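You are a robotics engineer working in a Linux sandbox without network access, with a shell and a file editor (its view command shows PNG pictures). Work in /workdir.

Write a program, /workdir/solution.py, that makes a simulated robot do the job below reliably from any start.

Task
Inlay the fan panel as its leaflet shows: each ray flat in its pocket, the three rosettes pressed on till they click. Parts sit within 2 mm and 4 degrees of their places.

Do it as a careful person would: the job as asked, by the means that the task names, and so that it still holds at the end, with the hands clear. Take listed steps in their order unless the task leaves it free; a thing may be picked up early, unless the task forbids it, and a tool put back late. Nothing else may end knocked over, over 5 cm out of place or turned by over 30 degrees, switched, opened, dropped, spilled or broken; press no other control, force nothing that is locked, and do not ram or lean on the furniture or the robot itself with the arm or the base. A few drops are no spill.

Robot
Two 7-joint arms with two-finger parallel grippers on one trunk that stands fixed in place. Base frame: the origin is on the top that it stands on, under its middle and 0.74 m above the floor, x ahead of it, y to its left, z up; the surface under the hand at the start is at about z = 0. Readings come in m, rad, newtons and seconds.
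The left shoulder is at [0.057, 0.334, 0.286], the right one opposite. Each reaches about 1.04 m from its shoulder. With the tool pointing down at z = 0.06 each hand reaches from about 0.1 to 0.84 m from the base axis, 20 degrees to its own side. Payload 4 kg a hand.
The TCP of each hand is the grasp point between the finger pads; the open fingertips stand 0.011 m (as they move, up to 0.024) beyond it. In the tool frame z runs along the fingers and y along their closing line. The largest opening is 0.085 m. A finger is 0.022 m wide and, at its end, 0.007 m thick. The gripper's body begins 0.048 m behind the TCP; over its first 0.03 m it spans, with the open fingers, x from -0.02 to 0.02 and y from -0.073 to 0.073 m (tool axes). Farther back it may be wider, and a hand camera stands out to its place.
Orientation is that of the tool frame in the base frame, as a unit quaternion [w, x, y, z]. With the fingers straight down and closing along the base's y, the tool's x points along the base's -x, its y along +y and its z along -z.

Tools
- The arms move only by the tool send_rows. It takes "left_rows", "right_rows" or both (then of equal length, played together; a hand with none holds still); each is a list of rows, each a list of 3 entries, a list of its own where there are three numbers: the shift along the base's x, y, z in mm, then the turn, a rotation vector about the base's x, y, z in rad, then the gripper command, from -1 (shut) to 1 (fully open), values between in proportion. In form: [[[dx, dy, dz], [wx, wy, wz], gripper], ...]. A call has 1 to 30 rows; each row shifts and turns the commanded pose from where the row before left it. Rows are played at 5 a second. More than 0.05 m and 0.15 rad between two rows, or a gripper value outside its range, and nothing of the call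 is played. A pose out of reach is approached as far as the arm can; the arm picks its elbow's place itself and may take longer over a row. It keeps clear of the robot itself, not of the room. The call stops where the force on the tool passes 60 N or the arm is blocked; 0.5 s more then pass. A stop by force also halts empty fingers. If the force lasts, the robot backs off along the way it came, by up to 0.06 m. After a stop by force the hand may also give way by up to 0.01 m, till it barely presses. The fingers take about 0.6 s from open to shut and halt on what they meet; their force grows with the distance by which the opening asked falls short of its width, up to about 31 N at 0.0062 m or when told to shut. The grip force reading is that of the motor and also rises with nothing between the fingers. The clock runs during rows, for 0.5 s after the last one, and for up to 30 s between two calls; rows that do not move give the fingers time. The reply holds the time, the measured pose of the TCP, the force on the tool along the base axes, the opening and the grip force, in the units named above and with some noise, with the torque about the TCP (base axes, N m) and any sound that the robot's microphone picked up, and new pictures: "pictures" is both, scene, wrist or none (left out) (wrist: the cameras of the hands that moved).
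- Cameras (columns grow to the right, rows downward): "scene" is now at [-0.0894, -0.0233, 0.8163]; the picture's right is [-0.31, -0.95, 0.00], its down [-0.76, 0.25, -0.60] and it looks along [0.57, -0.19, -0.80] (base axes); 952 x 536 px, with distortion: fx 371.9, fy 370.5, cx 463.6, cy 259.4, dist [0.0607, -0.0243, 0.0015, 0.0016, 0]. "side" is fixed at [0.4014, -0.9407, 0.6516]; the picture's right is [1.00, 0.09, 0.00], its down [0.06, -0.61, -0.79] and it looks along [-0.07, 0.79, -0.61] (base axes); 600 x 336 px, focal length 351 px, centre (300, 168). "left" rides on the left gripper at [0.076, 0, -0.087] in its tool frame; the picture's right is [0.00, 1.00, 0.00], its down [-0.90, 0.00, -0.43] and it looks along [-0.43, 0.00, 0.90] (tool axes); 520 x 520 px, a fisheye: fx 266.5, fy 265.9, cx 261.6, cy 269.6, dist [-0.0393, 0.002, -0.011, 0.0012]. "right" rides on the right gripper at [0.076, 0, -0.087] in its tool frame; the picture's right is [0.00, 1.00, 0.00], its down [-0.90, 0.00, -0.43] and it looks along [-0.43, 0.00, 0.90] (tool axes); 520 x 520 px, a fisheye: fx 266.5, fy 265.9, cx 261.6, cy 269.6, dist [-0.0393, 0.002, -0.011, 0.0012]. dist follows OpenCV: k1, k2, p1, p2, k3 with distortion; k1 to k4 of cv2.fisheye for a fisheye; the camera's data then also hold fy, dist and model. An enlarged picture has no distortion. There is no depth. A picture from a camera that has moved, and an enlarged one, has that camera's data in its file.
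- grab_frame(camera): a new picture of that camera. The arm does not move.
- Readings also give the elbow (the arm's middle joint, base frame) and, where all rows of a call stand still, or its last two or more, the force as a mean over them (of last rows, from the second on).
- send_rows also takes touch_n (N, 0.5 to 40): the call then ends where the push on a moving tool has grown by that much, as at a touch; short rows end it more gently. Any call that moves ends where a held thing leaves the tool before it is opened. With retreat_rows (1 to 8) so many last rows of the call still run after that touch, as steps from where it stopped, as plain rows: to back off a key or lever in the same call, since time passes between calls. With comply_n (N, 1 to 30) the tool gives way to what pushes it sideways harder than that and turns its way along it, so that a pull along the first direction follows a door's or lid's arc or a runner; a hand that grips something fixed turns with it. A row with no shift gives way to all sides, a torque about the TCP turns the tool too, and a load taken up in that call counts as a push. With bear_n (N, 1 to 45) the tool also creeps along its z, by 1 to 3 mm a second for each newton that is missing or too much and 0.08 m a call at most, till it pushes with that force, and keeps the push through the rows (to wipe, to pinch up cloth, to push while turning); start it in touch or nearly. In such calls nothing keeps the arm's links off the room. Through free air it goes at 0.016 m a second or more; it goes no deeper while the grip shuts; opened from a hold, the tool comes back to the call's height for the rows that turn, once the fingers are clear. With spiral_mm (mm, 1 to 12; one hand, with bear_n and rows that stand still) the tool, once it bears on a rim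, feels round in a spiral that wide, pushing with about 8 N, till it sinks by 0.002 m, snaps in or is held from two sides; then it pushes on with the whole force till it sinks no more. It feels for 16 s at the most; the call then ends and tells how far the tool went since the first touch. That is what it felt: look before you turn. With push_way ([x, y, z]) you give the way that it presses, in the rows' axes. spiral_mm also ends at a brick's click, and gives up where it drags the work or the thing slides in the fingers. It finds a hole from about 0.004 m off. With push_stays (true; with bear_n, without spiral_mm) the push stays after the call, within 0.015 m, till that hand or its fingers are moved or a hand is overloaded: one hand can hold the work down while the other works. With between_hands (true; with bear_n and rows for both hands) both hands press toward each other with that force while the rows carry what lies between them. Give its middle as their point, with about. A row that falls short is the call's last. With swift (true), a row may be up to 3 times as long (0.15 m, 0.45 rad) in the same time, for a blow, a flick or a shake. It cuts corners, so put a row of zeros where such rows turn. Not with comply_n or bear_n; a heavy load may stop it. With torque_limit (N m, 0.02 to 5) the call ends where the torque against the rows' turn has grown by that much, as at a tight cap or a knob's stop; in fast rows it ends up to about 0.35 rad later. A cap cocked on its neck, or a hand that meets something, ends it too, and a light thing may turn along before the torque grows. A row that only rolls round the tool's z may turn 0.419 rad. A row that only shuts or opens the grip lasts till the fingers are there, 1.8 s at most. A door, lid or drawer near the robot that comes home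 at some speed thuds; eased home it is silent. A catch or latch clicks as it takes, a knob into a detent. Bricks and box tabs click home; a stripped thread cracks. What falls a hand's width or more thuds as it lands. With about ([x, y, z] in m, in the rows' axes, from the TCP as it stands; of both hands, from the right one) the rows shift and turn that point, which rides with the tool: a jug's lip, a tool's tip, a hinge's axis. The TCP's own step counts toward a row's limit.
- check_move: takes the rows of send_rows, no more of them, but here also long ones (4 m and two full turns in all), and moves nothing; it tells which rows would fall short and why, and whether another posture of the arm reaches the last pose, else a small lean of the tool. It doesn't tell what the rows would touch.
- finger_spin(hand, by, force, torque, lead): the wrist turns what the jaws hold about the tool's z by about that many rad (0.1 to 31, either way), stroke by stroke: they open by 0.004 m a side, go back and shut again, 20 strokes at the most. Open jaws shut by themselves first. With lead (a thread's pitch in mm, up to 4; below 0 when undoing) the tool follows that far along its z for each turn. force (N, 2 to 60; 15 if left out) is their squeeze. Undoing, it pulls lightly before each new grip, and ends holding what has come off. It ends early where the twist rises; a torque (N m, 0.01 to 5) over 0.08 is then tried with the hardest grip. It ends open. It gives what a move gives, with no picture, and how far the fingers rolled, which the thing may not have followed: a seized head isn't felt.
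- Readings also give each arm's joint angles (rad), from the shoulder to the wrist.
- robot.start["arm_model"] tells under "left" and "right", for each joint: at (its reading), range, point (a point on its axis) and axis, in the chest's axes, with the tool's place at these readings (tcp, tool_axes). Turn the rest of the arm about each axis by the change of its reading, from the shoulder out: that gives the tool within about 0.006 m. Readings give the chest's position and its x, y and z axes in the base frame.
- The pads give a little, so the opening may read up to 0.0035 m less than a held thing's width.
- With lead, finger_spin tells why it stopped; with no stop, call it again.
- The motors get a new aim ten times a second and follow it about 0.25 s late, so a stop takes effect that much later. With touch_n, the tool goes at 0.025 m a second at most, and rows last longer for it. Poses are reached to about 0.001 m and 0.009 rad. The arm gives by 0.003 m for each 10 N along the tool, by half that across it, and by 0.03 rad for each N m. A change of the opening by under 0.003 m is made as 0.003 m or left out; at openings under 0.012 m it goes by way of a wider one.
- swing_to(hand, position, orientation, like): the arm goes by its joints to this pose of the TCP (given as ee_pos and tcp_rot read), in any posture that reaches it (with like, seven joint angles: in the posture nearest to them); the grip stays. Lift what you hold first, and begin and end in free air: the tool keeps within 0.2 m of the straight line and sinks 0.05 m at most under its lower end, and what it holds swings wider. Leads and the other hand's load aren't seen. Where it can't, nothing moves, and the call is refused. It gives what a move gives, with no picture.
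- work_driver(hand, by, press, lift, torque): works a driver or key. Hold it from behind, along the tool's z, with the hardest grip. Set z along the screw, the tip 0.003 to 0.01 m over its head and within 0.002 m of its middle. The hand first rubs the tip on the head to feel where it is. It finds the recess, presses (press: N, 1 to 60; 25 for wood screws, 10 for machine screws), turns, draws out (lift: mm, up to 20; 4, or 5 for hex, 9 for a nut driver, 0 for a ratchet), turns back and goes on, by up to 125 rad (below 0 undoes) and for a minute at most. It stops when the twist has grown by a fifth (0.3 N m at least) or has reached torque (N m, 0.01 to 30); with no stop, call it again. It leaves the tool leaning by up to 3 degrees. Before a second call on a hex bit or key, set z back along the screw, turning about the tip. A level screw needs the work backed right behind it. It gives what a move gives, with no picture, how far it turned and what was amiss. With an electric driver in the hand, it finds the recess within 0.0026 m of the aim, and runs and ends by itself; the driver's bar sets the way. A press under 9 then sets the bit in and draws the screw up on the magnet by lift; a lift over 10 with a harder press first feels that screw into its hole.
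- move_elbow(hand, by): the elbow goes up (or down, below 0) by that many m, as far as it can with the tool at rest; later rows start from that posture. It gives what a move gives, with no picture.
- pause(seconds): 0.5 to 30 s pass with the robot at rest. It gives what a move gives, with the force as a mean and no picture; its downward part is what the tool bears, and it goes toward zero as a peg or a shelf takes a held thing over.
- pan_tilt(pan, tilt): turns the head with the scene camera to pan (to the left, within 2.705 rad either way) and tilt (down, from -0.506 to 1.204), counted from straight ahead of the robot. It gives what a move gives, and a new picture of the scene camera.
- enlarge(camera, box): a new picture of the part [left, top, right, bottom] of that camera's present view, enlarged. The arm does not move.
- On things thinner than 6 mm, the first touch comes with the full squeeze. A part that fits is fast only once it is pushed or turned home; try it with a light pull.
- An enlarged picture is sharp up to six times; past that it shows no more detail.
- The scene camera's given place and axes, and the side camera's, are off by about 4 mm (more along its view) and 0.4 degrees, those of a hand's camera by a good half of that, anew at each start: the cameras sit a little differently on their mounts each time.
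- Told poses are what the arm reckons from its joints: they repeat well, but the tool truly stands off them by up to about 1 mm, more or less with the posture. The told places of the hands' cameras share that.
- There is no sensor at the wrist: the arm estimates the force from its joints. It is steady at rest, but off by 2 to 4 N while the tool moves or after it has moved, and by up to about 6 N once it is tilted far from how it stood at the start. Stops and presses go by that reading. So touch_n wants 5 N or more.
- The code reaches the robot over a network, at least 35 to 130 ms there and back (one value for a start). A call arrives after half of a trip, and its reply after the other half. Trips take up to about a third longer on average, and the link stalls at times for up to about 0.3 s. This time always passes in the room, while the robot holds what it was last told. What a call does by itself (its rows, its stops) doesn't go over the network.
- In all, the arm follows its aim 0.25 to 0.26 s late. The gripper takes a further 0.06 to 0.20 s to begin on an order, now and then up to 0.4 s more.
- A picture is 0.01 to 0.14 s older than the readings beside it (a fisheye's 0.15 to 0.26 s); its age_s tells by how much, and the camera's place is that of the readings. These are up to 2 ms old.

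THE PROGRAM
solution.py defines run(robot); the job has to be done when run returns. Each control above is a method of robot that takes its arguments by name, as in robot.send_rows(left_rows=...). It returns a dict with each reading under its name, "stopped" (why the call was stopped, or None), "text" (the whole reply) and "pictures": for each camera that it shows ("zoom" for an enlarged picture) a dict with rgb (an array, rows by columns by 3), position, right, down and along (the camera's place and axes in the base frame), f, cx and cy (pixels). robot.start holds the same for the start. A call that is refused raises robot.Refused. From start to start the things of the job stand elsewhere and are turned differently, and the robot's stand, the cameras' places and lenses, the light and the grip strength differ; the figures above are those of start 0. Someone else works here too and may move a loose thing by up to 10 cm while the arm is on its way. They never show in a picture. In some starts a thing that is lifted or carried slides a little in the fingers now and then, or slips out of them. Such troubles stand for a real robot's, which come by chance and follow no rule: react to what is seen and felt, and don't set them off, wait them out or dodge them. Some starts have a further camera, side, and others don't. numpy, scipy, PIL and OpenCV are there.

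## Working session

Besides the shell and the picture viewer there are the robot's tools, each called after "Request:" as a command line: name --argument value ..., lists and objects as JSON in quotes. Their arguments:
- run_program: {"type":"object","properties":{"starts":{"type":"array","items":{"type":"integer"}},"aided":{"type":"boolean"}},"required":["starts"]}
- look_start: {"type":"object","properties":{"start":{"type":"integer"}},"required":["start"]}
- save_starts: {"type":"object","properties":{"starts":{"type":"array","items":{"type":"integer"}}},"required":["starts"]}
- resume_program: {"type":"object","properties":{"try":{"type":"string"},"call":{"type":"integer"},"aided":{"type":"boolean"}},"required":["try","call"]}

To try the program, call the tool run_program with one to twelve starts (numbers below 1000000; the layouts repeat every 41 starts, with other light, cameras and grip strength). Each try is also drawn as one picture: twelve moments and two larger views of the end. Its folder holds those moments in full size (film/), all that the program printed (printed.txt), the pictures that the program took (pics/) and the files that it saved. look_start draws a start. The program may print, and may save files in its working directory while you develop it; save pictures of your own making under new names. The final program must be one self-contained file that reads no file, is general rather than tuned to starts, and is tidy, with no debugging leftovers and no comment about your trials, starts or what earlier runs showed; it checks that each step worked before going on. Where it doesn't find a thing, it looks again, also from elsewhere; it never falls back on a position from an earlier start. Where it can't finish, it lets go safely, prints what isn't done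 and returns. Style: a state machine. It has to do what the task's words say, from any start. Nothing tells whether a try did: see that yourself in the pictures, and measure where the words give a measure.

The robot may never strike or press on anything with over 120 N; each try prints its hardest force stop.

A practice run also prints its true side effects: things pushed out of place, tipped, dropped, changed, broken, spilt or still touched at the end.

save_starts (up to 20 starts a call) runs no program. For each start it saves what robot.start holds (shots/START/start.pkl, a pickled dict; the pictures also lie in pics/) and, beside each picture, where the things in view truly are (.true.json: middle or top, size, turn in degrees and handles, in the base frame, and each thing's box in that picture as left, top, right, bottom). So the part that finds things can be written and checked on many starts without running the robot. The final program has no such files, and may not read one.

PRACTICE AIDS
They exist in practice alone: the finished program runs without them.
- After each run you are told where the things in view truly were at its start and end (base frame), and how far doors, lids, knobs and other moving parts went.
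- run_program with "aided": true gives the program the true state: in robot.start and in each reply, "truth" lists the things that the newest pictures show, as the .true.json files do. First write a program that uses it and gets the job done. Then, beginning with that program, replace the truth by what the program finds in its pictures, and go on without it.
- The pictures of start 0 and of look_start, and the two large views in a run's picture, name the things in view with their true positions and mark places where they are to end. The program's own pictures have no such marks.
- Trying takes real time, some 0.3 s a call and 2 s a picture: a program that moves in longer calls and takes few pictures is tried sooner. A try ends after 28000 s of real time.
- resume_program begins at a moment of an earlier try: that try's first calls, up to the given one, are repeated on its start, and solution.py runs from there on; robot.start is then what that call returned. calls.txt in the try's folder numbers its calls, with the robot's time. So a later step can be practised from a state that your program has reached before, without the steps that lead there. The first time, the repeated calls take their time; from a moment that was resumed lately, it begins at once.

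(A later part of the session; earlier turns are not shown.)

View /workdir/runs/070_start269/film.png

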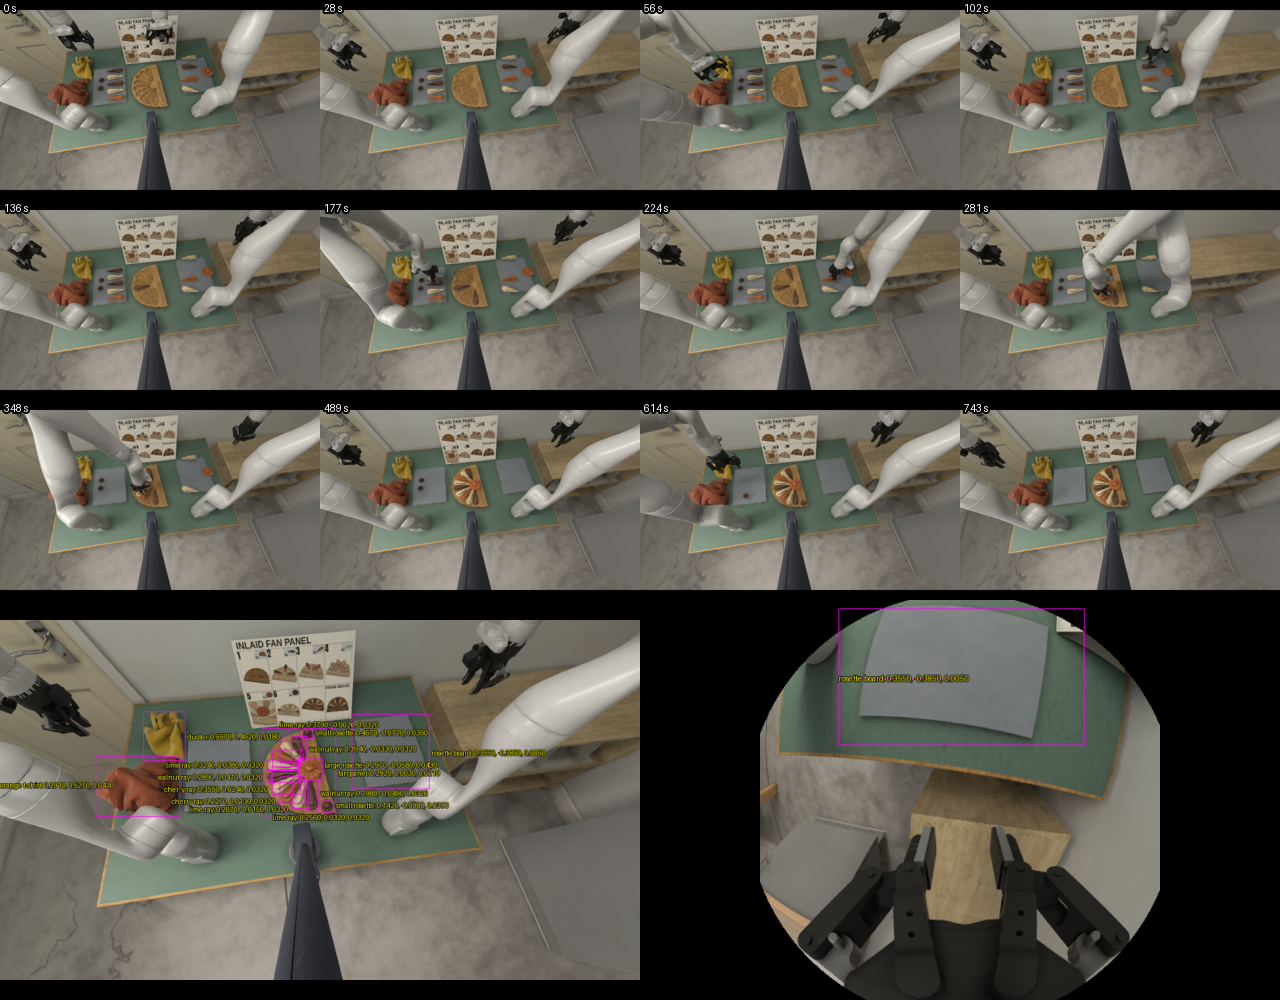

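Request:
run_program --starts '[272,273,274,275,276,277,278,279,280]'

```text
start 272: the program ran to its end; ended at 532 s after 350 calls; force stops 0; side effects: none; picture: runs/071_start272/film.png
truly, at the start (base frame, m): fan panel middle [0.29, -0.007, 0.021], turned -159.0 degrees; walnut ray middle [0.355, 0.29, 0.021], turned -90.0 degrees; lime ray middle [0.245, -0.283, 0.021], turned 90.0 degrees; cherry ray middle [0.235, 0.29, 0.021], turned -90.0 degrees; lime ray middle [0.415, 0.29, 0.021], turned 90.0 degrees; walnut ray middle [0.441, -0.303, 0.021], turned 81.0 degrees; lime ray middle [0.523, -0.34, 0.016], turned 99.0 degrees; cherry ray middle [0.315, -0.283, 0.021], turned -90.0 degrees; lime ray middle [0.295, 0.29, 0.021], turned 90.0 degrees; walnut ray middle [0.516, 0.317, 0.021], turned -171.0 degrees; large rosette middle [0.195, -0.455, 0.019], turned 142.0 degrees; small rosette middle [0.421, 0.418, 0.02], turned -37.0 degrees; small rosette middle [0.251, 0.406, 0.02], turned 131.0 degrees; duster middle [0.557, 0.542, 0.018], its own corners [[0.616, 0.599, 0.003], [0.659, 0.522, 0.007], [0.42, 0.49, 0.001], [0.588, 0.615, 0.009]], 31% lying open; ray board middle [0.355, 0.335, 0.005], turned -90.0 degrees; fan panel leaflet middle [0.62, 0.0, 0.133], turned -90.0 degrees
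truly, at the end (base frame, m): fan panel middle [0.29, -0.007, 0.021], turned -159.0 degrees; walnut ray middle [0.182, 0.0, 0.032], turned -150.0 degrees; lime ray middle [0.205, -0.026, 0.032], turned -130.0 degrees; cherry ray middle [0.355, 0.002, 0.032], turned -30.0 degrees; lime ray middle [0.367, 0.034, 0.032], turned -9.0 degrees; walnut ray middle [0.303, -0.043, 0.032], turned -70.0 degrees; lime ray middle [0.269, -0.049, 0.032], turned -90.0 degrees; cherry ray middle [0.235, -0.044, 0.032], turned -109.0 degrees; lime ray middle [0.333, -0.025, 0.032], turned -49.0 degrees; walnut ray middle [0.366, 0.068, 0.032], turned 10.0 degrees; large rosette middle [0.268, 0.051, 0.043], turned 141.0 degrees; small rosette middle [0.407, 0.131, 0.039], turned -24.0 degrees; small rosette middle [0.111, 0.021, 0.039], turned 155.0 degrees; orange t-shirt middle [0.291, 0.577, 0.043], its own corners (two of the hem, then the upper outer ends) [[0.3, 0.483, 0.004], [0.274, 0.587, 0.002], [0.419, 0.497, 0.011], [0.225, 0.512, 0.001]], the middle of its top edge [0.324, 0.687, 0.004], 12% lying open; duster middle [0.557, 0.542, 0.018], its own corners [[0.616, 0.599, 0.003], [0.659, 0.522, 0.007], [0.42, 0.49, 0.001], [0.588, 0.615, 0.009]], 31% lying open; ray board middle [0.355, 0.335, 0.005], turned -90.0 degrees
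The fan panel is inlaid.

start 273: the program ran to its end; ended at 588 s after 375 calls; force stops 0; side effects: none; picture: runs/071_start273/film.png
truly, at the start (base frame, m): fan panel middle [0.323, 0.051, 0.021], turned -90.0 degrees; walnut ray middle [0.355, 0.34, 0.021], turned -90.0 degrees; lime ray middle [0.241, -0.241, 0.021], turned 87.0 degrees; cherry ray middle [0.235, 0.34, 0.021], turned -90.0 degrees; lime ray middle [0.415, 0.34, 0.021], turned 90.0 degrees; walnut ray middle [0.381, -0.248, 0.021], turned 87.0 degrees; lime ray middle [0.512, -0.27, 0.021], turned -153.0 degrees; cherry ray middle [0.311, -0.244, 0.021], turned -93.0 degrees; lime ray middle [0.295, 0.34, 0.021], turned 90.0 degrees; walnut ray middle [0.475, 0.34, 0.021], turned -90.0 degrees; large rosette middle [0.27, -0.362, 0.02], turned -93.0 degrees; small rosette middle [0.303, 0.452, 0.02], turned -35.0 degrees; small rosette middle [0.415, 0.449, 0.02], turned 128.0 degrees; ray board middle [0.355, 0.385, 0.005], turned -90.0 degrees; fan panel leaflet middle [0.631, 0.043, 0.133], turned -90.0 degrees; orange t-shirt middle [0.291, 0.627, 0.043], its own corners (two of the hem, then the upper outer ends) [[0.3, 0.533, 0.004], [0.274, 0.637, 0.002], [0.419, 0.547, 0.011], [0.225, 0.562, 0.001]], the middle of its top edge [0.324, 0.737, 0.004], 12% lying open
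truly, at the end (base frame, m): fan panel middle [0.323, 0.051, 0.021], turned -90.0 degrees; walnut ray middle [0.361, 0.05, 0.032], turned 0.0 degrees; lime ray middle [0.355, 0.016, 0.032], turned -21.0 degrees; cherry ray middle [0.338, -0.014, 0.032], turned -40.0 degrees; lime ray middle [0.312, 0.137, 0.032], turned 60.0 degrees; walnut ray middle [0.278, -0.048, 0.032], turned -80.0 degrees; lime ray middle [0.311, -0.035, 0.032], turned -60.0 degrees; cherry ray middle [0.338, 0.115, 0.032], turned 40.0 degrees; lime ray middle [0.356, 0.085, 0.032], turned 20.0 degrees; walnut ray middle [0.28, 0.149, 0.032], turned 80.0 degrees; large rosette middle [0.262, 0.051, 0.043], turned 180.0 degrees; small rosette middle [0.236, 0.209, 0.039], turned -45.0 degrees; small rosette middle [0.234, -0.107, 0.039], turned 135.0 degrees; orange t-shirt middle [0.291, 0.627, 0.043], its own corners (two of the hem, then the upper outer ends) [[0.3, 0.533, 0.004], [0.274, 0.637, 0.002], [0.419, 0.547, 0.011], [0.225, 0.562, 0.001]], the middle of its top edge [0.324, 0.737, 0.004], 12% lying open; duster middle [0.557, 0.592, 0.018], its own corners [[0.616, 0.649, 0.003], [0.659, 0.572, 0.007], [0.42, 0.54, 0.001], [0.588, 0.665, 0.009]], 31% lying open; ray board middle [0.355, 0.385, 0.005], turned -90.0 degrees
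The fan panel is inlaid.

start 274: the program ran to its end; ended at 521 s after 366 calls; force stops 0; side effects: none; picture: runs/071_start274/film.png
truly, at the start (base frame, m): fan panel middle [0.317, -0.049, 0.021], turned -94.0 degrees; walnut ray middle [0.355, 0.24, 0.021], turned -90.0 degrees; lime ray middle [0.245, -0.333, 0.021], turned 90.0 degrees; cherry ray middle [0.235, 0.24, 0.021], turned -90.0 degrees; lime ray middle [0.415, 0.24, 0.021], turned 90.0 degrees; walnut ray middle [0.412, -0.363, 0.021], turned 66.0 degrees; lime ray middle [0.538, -0.382, 0.017], turned -60.0 degrees; cherry ray middle [0.315, -0.333, 0.021], turned -90.0 degrees; lime ray middle [0.295, 0.24, 0.021], turned 90.0 degrees; walnut ray middle [0.521, 0.241, 0.017], turned 99.0 degrees; large rosette middle [0.259, -0.494, 0.02], turned 40.0 degrees; small rosette middle [0.328, 0.36, 0.02], turned 159.0 degrees; small rosette middle [0.426, 0.365, 0.02], turned 108.0 degrees; ray board middle [0.355, 0.285, 0.005], turned -90.0 degrees; duster middle [0.557, 0.492, 0.018], its own corners [[0.616, 0.549, 0.003], [0.659, 0.472, 0.007], [0.42, 0.44, 0.001], [0.587, 0.565, 0.009]], 31% lying open; orange t-shirt middle [0.291, 0.527, 0.043], its own corners (two of the hem, then the upper outer ends) [[0.3, 0.433, 0.004], [0.274, 0.537, 0.002], [0.419, 0.447, 0.011], [0.225, 0.462, 0.001]], the middle of its top edge [0.324, 0.637, 0.004], 12% lying open
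truly, at the end (base frame, m): fan panel middle [0.317, -0.049, 0.021], turned -94.0 degrees; walnut ray middle [0.355, -0.052, 0.032], turned -4.0 degrees; lime ray middle [0.347, -0.085, 0.032], turned -24.0 degrees; cherry ray middle [0.337, 0.014, 0.032], turned 35.0 degrees; lime ray middle [0.312, 0.038, 0.032], turned 56.0 degrees; walnut ray middle [0.265, -0.144, 0.032], turned -85.0 degrees; lime ray middle [0.299, -0.134, 0.032], turned -64.0 degrees; cherry ray middle [0.327, -0.115, 0.032], turned -44.0 degrees; lime ray middle [0.352, -0.018, 0.032], turned 16.0 degrees; walnut ray middle [0.281, 0.052, 0.032], turned 76.0 degrees; large rosette middle [0.256, -0.044, 0.043], turned 26.0 degrees; small rosette middle [0.241, 0.115, 0.039], turned 176.0 degrees; small rosette middle [0.217, -0.2, 0.039], turned 131.0 degrees; orange t-shirt middle [0.291, 0.527, 0.043], its own corners (two of the hem, then the upper outer ends) [[0.3, 0.433, 0.004], [0.274, 0.537, 0.002], [0.419, 0.447, 0.011], [0.225, 0.462, 0.001]], the middle of its top edge [0.324, 0.637, 0.004], 12% lying open; duster middle [0.557, 0.492, 0.018], its own corners [[0.616, 0.549, 0.003], [0.659, 0.472, 0.007], [0.42, 0.44, 0.001], [0.587, 0.565, 0.009]], 31% lying open; rosette board middle [0.355, -0.385, 0.005], turned -90.0 degrees
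The fan panel is inlaid.

start 275: the program ran to its end; ended at 520 s after 356 calls; force stops 0; side effects: none; picture: runs/071_start275/film.png
truly, at the start (base frame, m): fan panel middle [0.272, -0.024, 0.021], turned 15.0 degrees; walnut ray middle [0.355, 0.24, 0.021], turned -90.0 degrees; lime ray middle [0.245, -0.333, 0.021], turned 90.0 degrees; cherry ray middle [0.235, 0.24, 0.021], turned -90.0 degrees; lime ray middle [0.415, 0.24, 0.021], turned 90.0 degrees; walnut ray middle [0.385, -0.333, 0.021], turned 90.0 degrees; lime ray middle [0.518, -0.372, 0.021], turned -150.0 degrees; cherry ray middle [0.315, -0.333, 0.021], turned -90.0 degrees; lime ray middle [0.295, 0.24, 0.021], turned 90.0 degrees; walnut ray middle [0.514, 0.236, 0.02], turned 53.0 degrees; large rosette middle [0.242, -0.485, 0.02], turned 70.0 degrees; small rosette middle [0.255, 0.36, 0.02], turned -90.0 degrees; small rosette middle [0.408, 0.347, 0.02], turned 17.0 degrees; fan panel leaflet middle [0.63, -0.07, 0.133], turned -91.0 degrees; ray board middle [0.355, 0.285, 0.005], turned -90.0 degrees; duster middle [0.557, 0.492, 0.018], its own corners [[0.616, 0.549, 0.003], [0.659, 0.472, 0.007], [0.42, 0.44, 0.001], [0.588, 0.565, 0.009]], 31% lying open
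truly, at the end (base frame, m): fan panel middle [0.272, -0.025, 0.021], turned 15.0 degrees; walnut ray middle [0.188, -0.091, 0.032], turned -175.0 degrees; lime ray middle [0.358, -0.014, 0.032], turned 45.0 degrees; cherry ray middle [0.33, 0.006, 0.032], turned 65.0 degrees; lime ray middle [0.231, -0.002, 0.032], turned 125.0 degrees; walnut ray middle [0.262, 0.013, 0.032], turned 104.0 degrees; lime ray middle [0.191, -0.057, 0.032], turned 165.0 degrees; cherry ray middle [0.206, -0.026, 0.032], turned 145.0 degrees; lime ray middle [0.297, 0.015, 0.032], turned 85.0 degrees; walnut ray middle [0.378, -0.043, 0.032], turned 25.0 degrees; large rosette middle [0.287, -0.084, 0.043], turned 75.0 degrees; small rosette middle [0.447, -0.07, 0.039], turned -121.0 degrees; small rosette middle [0.141, -0.15, 0.039], turned 15.0 degrees; orange t-shirt middle [0.291, 0.527, 0.043], its own corners (two of the hem, then the upper outer ends) [[0.3, 0.433, 0.004], [0.274, 0.537, 0.002], [0.419, 0.447, 0.011], [0.225, 0.462, 0.001]], the middle of its top edge [0.324, 0.637, 0.004], 12% lying open; duster middle [0.557, 0.492, 0.018], its own corners [[0.616, 0.549, 0.003], [0.659, 0.472, 0.007], [0.42, 0.44, 0.001], [0.588, 0.565, 0.009]], 31% lying open; rosette board middle [0.355, -0.385, 0.005], turned -90.0 degrees
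The fan panel is inlaid.

start 276: the program ran to its end; ended at 486 s after 343 calls; force stops 0; side effects: none; picture: runs/071_start276/film.png
truly, at the start (base frame, m): fan panel middle [0.294, -0.115, 0.021], turned -178.0 degrees; walnut ray middle [0.355, 0.19, 0.021], turned -90.0 degrees; lime ray middle [0.245, -0.383, 0.021], turned 90.0 degrees; cherry ray middle [0.235, 0.19, 0.021], turned -90.0 degrees; lime ray middle [0.415, 0.19, 0.021], turned 90.0 degrees; walnut ray middle [0.385, -0.383, 0.021], turned 90.0 degrees; lime ray middle [0.514, -0.41, 0.02], turned -58.0 degrees; cherry ray middle [0.315, -0.383, 0.021], turned -90.0 degrees; lime ray middle [0.295, 0.19, 0.021], turned 90.0 degrees; walnut ray middle [0.475, 0.19, 0.021], turned -90.0 degrees; large rosette middle [0.325, -0.522, 0.02], turned -18.0 degrees; small rosette middle [0.332, 0.294, 0.02], turned -119.0 degrees; small rosette middle [0.412, 0.317, 0.02], turned 170.0 degrees; fan panel leaflet middle [0.626, -0.108, 0.133], turned -88.0 degrees; ray board middle [0.355, 0.235, 0.005], turned -90.0 degrees; orange t-shirt middle [0.291, 0.477, 0.043], its own corners (two of the hem, then the upper outer ends) [[0.3, 0.383, 0.004], [0.274, 0.487, 0.002], [0.419, 0.397, 0.011], [0.225, 0.412, 0.001]], the middle of its top edge [0.324, 0.587, 0.004], 12% lying open
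truly, at the end (base frame, m): fan panel middle [0.294, -0.115, 0.021], turned -178.0 degrees; walnut ray middle [0.295, -0.154, 0.032], turned -88.0 degrees; lime ray middle [0.207, -0.108, 0.032], turned -148.0 degrees; cherry ray middle [0.358, -0.128, 0.032], turned -48.0 degrees; lime ray middle [0.261, -0.15, 0.032], turned -107.0 degrees; walnut ray middle [0.194, -0.075, 0.032], turned -168.0 degrees; lime ray middle [0.329, -0.147, 0.032], turned -68.0 degrees; cherry ray middle [0.23, -0.133, 0.032], turned -128.0 degrees; lime ray middle [0.38, -0.101, 0.032], turned -28.0 degrees; walnut ray middle [0.39, -0.068, 0.032], turned -8.0 degrees; large rosette middle [0.291, -0.054, 0.043], turned -27.0 degrees; small rosette middle [0.448, -0.021, 0.039], turned -132.0 degrees; small rosette middle [0.132, -0.034, 0.039], turned -178.0 degrees; orange t-shirt middle [0.291, 0.477, 0.043], its own corners (two of the hem, then the upper outer ends) [[0.3, 0.383, 0.004], [0.274, 0.487, 0.002], [0.419, 0.397, 0.011], [0.225, 0.412, 0.001]], the middle of its top edge [0.324, 0.587, 0.004], 12% lying open; rosette board middle [0.355, -0.435, 0.005], turned -90.0 degrees; duster middle [0.557, 0.442, 0.018], its own corners [[0.616, 0.499, 0.003], [0.659, 0.422, 0.007], [0.42, 0.39, 0.001], [0.587, 0.515, 0.009]], 31% lying open
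The fan panel is inlaid.

start 277: the program ran to its end; ended at 527 s after 355 calls; force stops 0; side effects: none; picture: runs/071_start277/film.png
truly, at the start (base frame, m): fan panel middle [0.348, -0.092, 0.021], turned -93.0 degrees; walnut ray middle [0.355, 0.19, 0.021], turned -90.0 degrees; lime ray middle [0.245, -0.383, 0.021], turned 90.0 degrees; cherry ray middle [0.235, 0.19, 0.021], turned -90.0 degrees; lime ray middle [0.415, 0.19, 0.021], turned 90.0 degrees; walnut ray middle [0.385, -0.383, 0.021], turned 90.0 degrees; lime ray middle [0.505, -0.456, 0.021], turned 104.0 degrees; cherry ray middle [0.315, -0.383, 0.021], turned -90.0 degrees; lime ray middle [0.295, 0.19, 0.021], turned 90.0 degrees; walnut ray middle [0.519, 0.192, 0.021], turned 171.0 degrees; large rosette middle [0.291, -0.527, 0.02], turned -123.0 degrees; small rosette middle [0.255, 0.31, 0.02], turned -90.0 degrees; small rosette middle [0.433, 0.32, 0.02], turned 4.0 degrees; fan panel leaflet middle [0.625, -0.08, 0.133], turned -91.0 degrees; ray board middle [0.355, 0.235, 0.005], turned -90.0 degrees; rosette board middle [0.355, -0.435, 0.005], turned -90.0 degrees
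truly, at the end (base frame, m): fan panel middle [0.348, -0.092, 0.021], turned -93.0 degrees; walnut ray middle [0.298, -0.187, 0.032], turned -84.0 degrees; lime ray middle [0.383, -0.06, 0.032], turned 17.0 degrees; cherry ray middle [0.367, -0.029, 0.032], turned 37.0 degrees; lime ray middle [0.378, -0.128, 0.032], turned -24.0 degrees; walnut ray middle [0.387, -0.094, 0.032], turned -3.0 degrees; lime ray middle [0.332, -0.177, 0.032], turned -64.0 degrees; cherry ray middle [0.359, -0.157, 0.032], turned -44.0 degrees; lime ray middle [0.342, -0.005, 0.032], turned 57.0 degrees; walnut ray middle [0.31, 0.009, 0.032], turned 77.0 degrees; large rosette middle [0.287, -0.088, 0.043], turned -123.0 degrees; small rosette middle [0.251, -0.244, 0.039], turned -48.0 degrees; small rosette middle [0.269, 0.071, 0.039], turned -4.0 degrees; orange t-shirt middle [0.291, 0.477, 0.043], its own corners (two of the hem, then the upper outer ends) [[0.3, 0.383, 0.004], [0.274, 0.487, 0.002], [0.419, 0.397, 0.011], [0.225, 0.412, 0.001]], the middle of its top edge [0.324, 0.587, 0.004], 12% lying open; rosette board middle [0.355, -0.435, 0.005], turned -90.0 degrees; duster middle [0.557, 0.442, 0.018], its own corners [[0.616, 0.499, 0.003], [0.659, 0.422, 0.007], [0.42, 0.39, 0.001], [0.587, 0.515, 0.009]], 31% lying open
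The fan panel is inlaid.

start 278: the program ran to its end; ended at 528 s after 363 calls; force stops 0; side effects: none; picture: runs/071_start278/film.png
truly, at the start (base frame, m): fan panel middle [0.299, -0.098, 0.021], turned -86.0 degrees; walnut ray middle [0.351, 0.191, 0.021], turned -88.0 degrees; lime ray middle [0.211, -0.367, 0.021], turned 53.0 degrees; cherry ray middle [0.231, 0.187, 0.021], turned -88.0 degrees; lime ray middle [0.411, 0.192, 0.021], turned 92.0 degrees; walnut ray middle [0.388, -0.451, 0.021], turned 85.0 degrees; lime ray middle [0.545, -0.4, 0.017], turned 14.0 degrees; cherry ray middle [0.315, -0.383, 0.021], turned -90.0 degrees; lime ray middle [0.291, 0.188, 0.021], turned 92.0 degrees; walnut ray middle [0.525, 0.245, 0.018], turned -166.0 degrees; large rosette middle [0.244, -0.564, 0.019], turned -100.0 degrees; small rosette middle [0.25, 0.294, 0.02], turned -59.0 degrees; small rosette middle [0.337, 0.31, 0.02], turned -88.0 degrees; fan panel leaflet middle [0.634, -0.098, 0.133], turned -90.0 degrees; ray board middle [0.35, 0.236, 0.005], turned -88.0 degrees; rosette board middle [0.355, -0.435, 0.005], turned -90.0 degrees
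truly, at the end (base frame, m): fan panel middle [0.299, -0.098, 0.021], turned -86.0 degrees; walnut ray middle [0.338, -0.096, 0.032], turned 4.0 degrees; lime ray middle [0.334, -0.13, 0.032], turned -16.0 degrees; cherry ray middle [0.311, -0.033, 0.032], turned 44.0 degrees; lime ray middle [0.33, -0.062, 0.032], turned 23.0 degrees; walnut ray middle [0.261, -0.198, 0.032], turned -76.0 degrees; lime ray middle [0.294, -0.184, 0.032], turned -56.0 degrees; cherry ray middle [0.319, -0.161, 0.032], turned -37.0 degrees; lime ray middle [0.283, -0.012, 0.032], turned 64.0 degrees; walnut ray middle [0.249, -0.002, 0.032], turned 84.0 degrees; large rosette middle [0.238, -0.102, 0.043], turned -86.0 degrees; small rosette middle [0.221, -0.261, 0.039], turned -41.0 degrees; small rosette middle [0.201, 0.054, 0.039], turned -87.0 degrees; orange t-shirt middle [0.291, 0.477, 0.043], its own corners (two of the hem, then the upper outer ends) [[0.3, 0.383, 0.004], [0.274, 0.487, 0.002], [0.419, 0.397, 0.011], [0.225, 0.412, 0.001]], the middle of its top edge [0.324, 0.587, 0.004], 12% lying open; rosette board middle [0.355, -0.435, 0.005], turned -90.0 degrees; duster middle [0.557, 0.442, 0.018], its own corners [[0.616, 0.499, 0.003], [0.659, 0.422, 0.007], [0.42, 0.39, 0.001], [0.587, 0.515, 0.009]], 31% lying open
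A part has slipped out of the left hand.
The fan panel is inlaid.

start 279: the program ran to its end; ended at 502 s after 345 calls; force stops 0; side effects: none; picture: runs/071_start279/film.png
truly, at the start (base frame, m): fan panel middle [0.371, -0.102, 0.021], turned -83.0 degrees; walnut ray middle [0.355, 0.19, 0.021], turned -90.0 degrees; lime ray middle [0.245, -0.383, 0.021], turned 90.0 degrees; cherry ray middle [0.235, 0.19, 0.021], turned -90.0 degrees; lime ray middle [0.415, 0.19, 0.021], turned 90.0 degrees; walnut ray middle [0.385, -0.383, 0.021], turned 90.0 degrees; lime ray middle [0.516, -0.433, 0.019], turned -85.0 degrees; cherry ray middle [0.315, -0.383, 0.021], turned -90.0 degrees; lime ray middle [0.295, 0.19, 0.021], turned 90.0 degrees; walnut ray middle [0.475, 0.19, 0.021], turned -90.0 degrees; large rosette middle [0.198, -0.522, 0.02], turned -65.0 degrees; small rosette middle [0.236, 0.304, 0.02], turned -80.0 degrees; small rosette middle [0.324, 0.316, 0.02], turned 113.0 degrees; fan panel leaflet middle [0.62, -0.1, 0.133], turned -90.0 degrees; ray board middle [0.355, 0.235, 0.005], turned -90.0 degrees; orange t-shirt middle [0.291, 0.477, 0.043], its own corners (two of the hem, then the upper outer ends) [[0.3, 0.383, 0.004], [0.274, 0.487, 0.002], [0.419, 0.397, 0.011], [0.225, 0.412, 0.001]], the middle of its top edge [0.324, 0.587, 0.004], 12% lying open
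truly, at the end (base frame, m): fan panel middle [0.371, -0.102, 0.021], turned -83.0 degrees; walnut ray middle [0.409, -0.097, 0.032], turned 7.0 degrees; lime ray middle [0.408, -0.132, 0.032], turned -13.0 degrees; cherry ray middle [0.379, -0.037, 0.032], turned 47.0 degrees; lime ray middle [0.35, -0.018, 0.032], turned 67.0 degrees; walnut ray middle [0.317, -0.009, 0.032], turned 87.0 degrees; lime ray middle [0.37, -0.189, 0.032], turned -53.0 degrees; cherry ray middle [0.394, -0.164, 0.032], turned -33.0 degrees; lime ray middle [0.4, -0.064, 0.032], turned 27.0 degrees; walnut ray middle [0.339, -0.204, 0.032], turned -73.0 degrees; large rosette middle [0.311, -0.109, 0.043], turned -53.0 degrees; small rosette middle [0.302, -0.269, 0.039], turned -173.0 degrees; small rosette middle [0.265, 0.045, 0.039], turned 142.0 degrees; orange t-shirt middle [0.291, 0.477, 0.043], its own corners (two of the hem, then the upper outer ends) [[0.3, 0.383, 0.004], [0.274, 0.487, 0.002], [0.419, 0.397, 0.011], [0.225, 0.412, 0.001]], the middle of its top edge [0.324, 0.587, 0.004], 12% lying open; rosette board middle [0.355, -0.435, 0.005], turned -90.0 degrees; duster middle [0.557, 0.442, 0.018], its own corners [[0.616, 0.499, 0.003], [0.659, 0.422, 0.007], [0.42, 0.39, 0.001], [0.587, 0.515, 0.009]], 31% lying open
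The fan panel is inlaid.

start 280: the program ran to its end; ended at 518 s after 348 calls; force stops 0; side effects: none; picture: runs/071_start280/film.png
truly, at the start (base frame, m): fan panel middle [0.271, -0.043, 0.021], turned -90.0 degrees; walnut ray middle [0.305, 0.24, 0.021], turned -90.0 degrees; lime ray middle [0.195, -0.333, 0.021], turned 90.0 degrees; cherry ray middle [0.185, 0.24, 0.021], turned -90.0 degrees; lime ray middle [0.365, 0.24, 0.021], turned 90.0 degrees; walnut ray middle [0.359, -0.46, 0.021], turned -155.0 degrees; lime ray middle [0.447, -0.356, 0.021], turned 15.0 degrees; cherry ray middle [0.294, -0.334, 0.021], turned -171.0 degrees; lime ray middle [0.245, 0.24, 0.021], turned 90.0 degrees; walnut ray middle [0.425, 0.24, 0.021], turned -90.0 degrees; large rosette middle [0.193, -0.503, 0.02], turned -14.0 degrees; small rosette middle [0.213, 0.342, 0.02], turned 169.0 degrees; small rosette middle [0.316, 0.356, 0.02], turned -152.0 degrees; fan panel leaflet middle [0.577, -0.035, 0.133], turned -91.0 degrees; ray board middle [0.305, 0.285, 0.005], turned -90.0 degrees; duster middle [0.507, 0.492, 0.018], its own corners [[0.566, 0.549, 0.003], [0.609, 0.472, 0.007], [0.37, 0.44, 0.001], [0.538, 0.565, 0.009]], 31% lying open
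truly, at the end (base frame, m): fan panel middle [0.271, -0.043, 0.021], turned -90.0 degrees; walnut ray middle [0.227, 0.054, 0.032], turned 80.0 degrees; lime ray middle [0.303, -0.009, 0.032], turned 20.0 degrees; cherry ray middle [0.286, -0.107, 0.032], turned -40.0 degrees; lime ray middle [0.304, -0.077, 0.032], turned -20.0 degrees; walnut ray middle [0.228, -0.141, 0.032], turned -80.0 degrees; lime ray middle [0.26, -0.13, 0.032], turned -59.0 degrees; cherry ray middle [0.286, 0.021, 0.032], turned 40.0 degrees; lime ray middle [0.259, 0.043, 0.032], turned 61.0 degrees; walnut ray middle [0.309, -0.043, 0.032], turned 0.0 degrees; large rosette middle [0.21, -0.044, 0.043], turned 1.0 degrees; small rosette middle [0.184, -0.202, 0.039], turned -180.0 degrees; small rosette middle [0.182, 0.114, 0.039], turned -135.0 degrees; orange t-shirt middle [0.241, 0.527, 0.043], its own corners (two of the hem, then the upper outer ends) [[0.25, 0.433, 0.004], [0.224, 0.537, 0.002], [0.369, 0.447, 0.011], [0.175, 0.462, 0.001]], the middle of its top edge [0.274, 0.637, 0.004], 12% lying open; duster middle [0.507, 0.492, 0.018], its own corners [[0.566, 0.549, 0.003], [0.609, 0.472, 0.007], [0.37, 0.44, 0.001], [0.538, 0.565, 0.009]], 31% lying open; rosette board middle [0.305, -0.385, 0.005], turned -90.0 degrees
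The fan panel is inlaid.
```

```bash
cd /workdir && cat > dev/e071.txt <<'E'
272:P 290 -7 -159;w 182 0 32 -150;l 205 -26 32 -130;c 355 2 32 -30;l 367 34 32 -9;w 303 -43 32 -70;l 269 -49 32 -90;c 235 -44 32 -109;l 333 -25 32 -49;w 366 68 32 10;L 268 51 43 141;S 407 131 39 -24;S 111 21 39 155
273:P 323 51 -90;w 361 50 32 0;l 355 16 32 -21;c 338 -14 32 -40;l 312 137 32 60;w 278 -48 32 -80;l 311 -35 32 -60;c 338 115 32 40;l 356 85 32 20;w 280 149 32 80;L 262 51 43 180;S 236 209 39 -45;S 234 -107 39 135
274:P 317 -49 -94;w 355 -52 32 -4;l 347 -85 32 -24;c 337 14 32 35;l 312 38 32 56;w 265 -144 32 -85;l 299 -134 32 -64;c 327 -115 32 -44;l 352 -18 32 16;w 281 52 32 76;L 256 -44 43 26;S 241 115 39 176;S 217 -200 39 131
275:P 272 -25 15;w 188 -91 32 -175;l 358 -14 32 45;c 330 6 32 65;l 231 -2 32 125;w 262 13 32 104;l 191 -57 32 165;c 206 -26 32 145;l 297 15 32 85;w 378 -43 32 25;L 287 -84 43 75;S 447 -70 39 -121;S 141 -150 39 15
276:P 294 -115 -178;w 295 -154 32 -88;l 207 -108 32 -148;c 358 -128 32 -48;l 261 -150 32 -107;w 194 -75 32 -168;l 329 -147 32 -68;c 230 -133 32 -128;l 380 -101 32 -28;w 390 -68 32 -8;L 291 -54 43 -27;S 448 -21 39 -132;S 132 -34 39 -178
277:P 348 -92 -93;w 298 -187 32 -84;l 383 -60 32 17;c 367 -29 32 37;l 378 -128 32 -24;w 387 -94 32 -3;l 332 -177 32 -64;c 359 -157 32 -44;l 342 -5 32 57;w 310 9 32 77;L 287 -88 43 -123;S 251 -244 39 -48;S 269 71 39 -4
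278:P 299 -98 -86;w 338 -96 32 4;l 334 -130 32 -16;c 311 -33 32 44;l 330 -62 32 23;w 261 -198 32 -76;l 294 -184 32 -56;c 319 -161 32 -37;l 283 -12 32 64;w 249 -2 32 84;L 238 -102 43 -86;S 221 -261 39 -41;S 201 54 39 -87
279:P 371 -102 -83;w 409 -97 32 7;l 408 -132 32 -13;c 379 -37 32 47;l 350 -18 32 67;w 317 -9 32 87;l 370 -189 32 -53;c 394 -164 32 -33;l 400 -64 32 27;w 339 -204 32 -73;L 311 -109 43 -53;S 302 -269 39 -173;S 265 45 39 142
280:P 271 -43 -90;w 227 54 32 80;l 303 -9 32 20;c 286 -107 32 -40;l 304 -77 32 -20;w 228 -141 32 -80;l 260 -130 32 -59;c 286 21 32 40;l 259 43 32 61;w 309 -43 32 0;L 210 -44 43 1;S 184 -202 39 -180;S 182 114 39 -135
E
python3 dev/chk.py < dev/e071.txt
```

```text
mean offset along the panel for middle 62: [0.02942306 0.94905641]
272 ok panel within its rounding by [-0.23 -0.   -0.5 ] worst 0.8 mm 0.5 deg
273 ok panel within its rounding by [ 0.24 -0.45 -0.36] worst 0.8 mm 0.6 deg
274 ok panel within its rounding by [ 0.18 -0.14 -0.41] worst 0.8 mm 0.6 deg
275 ok panel within its rounding by [-0.21  0.5  -0.49] worst 0.9 mm 0.5 deg
276 ok panel within its rounding by [-0.36 -0.5   0.28] worst 1.0 mm 0.7 deg
277 ok panel within its rounding by [ 0.37  0.17 -0.41] worst 0.6 mm 0.6 deg
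278 ok panel within its rounding by [ 0.5   0.21 -0.43] worst 1.0 mm 0.6 deg
279 ok panel within its rounding by [ 0.5   0.18 -0.36] worst 0.8 mm 0.4 deg
280 ok panel within its rounding by [ 0.32 -0.3   0.36] worst 0.8 mm 0.6 deg
```

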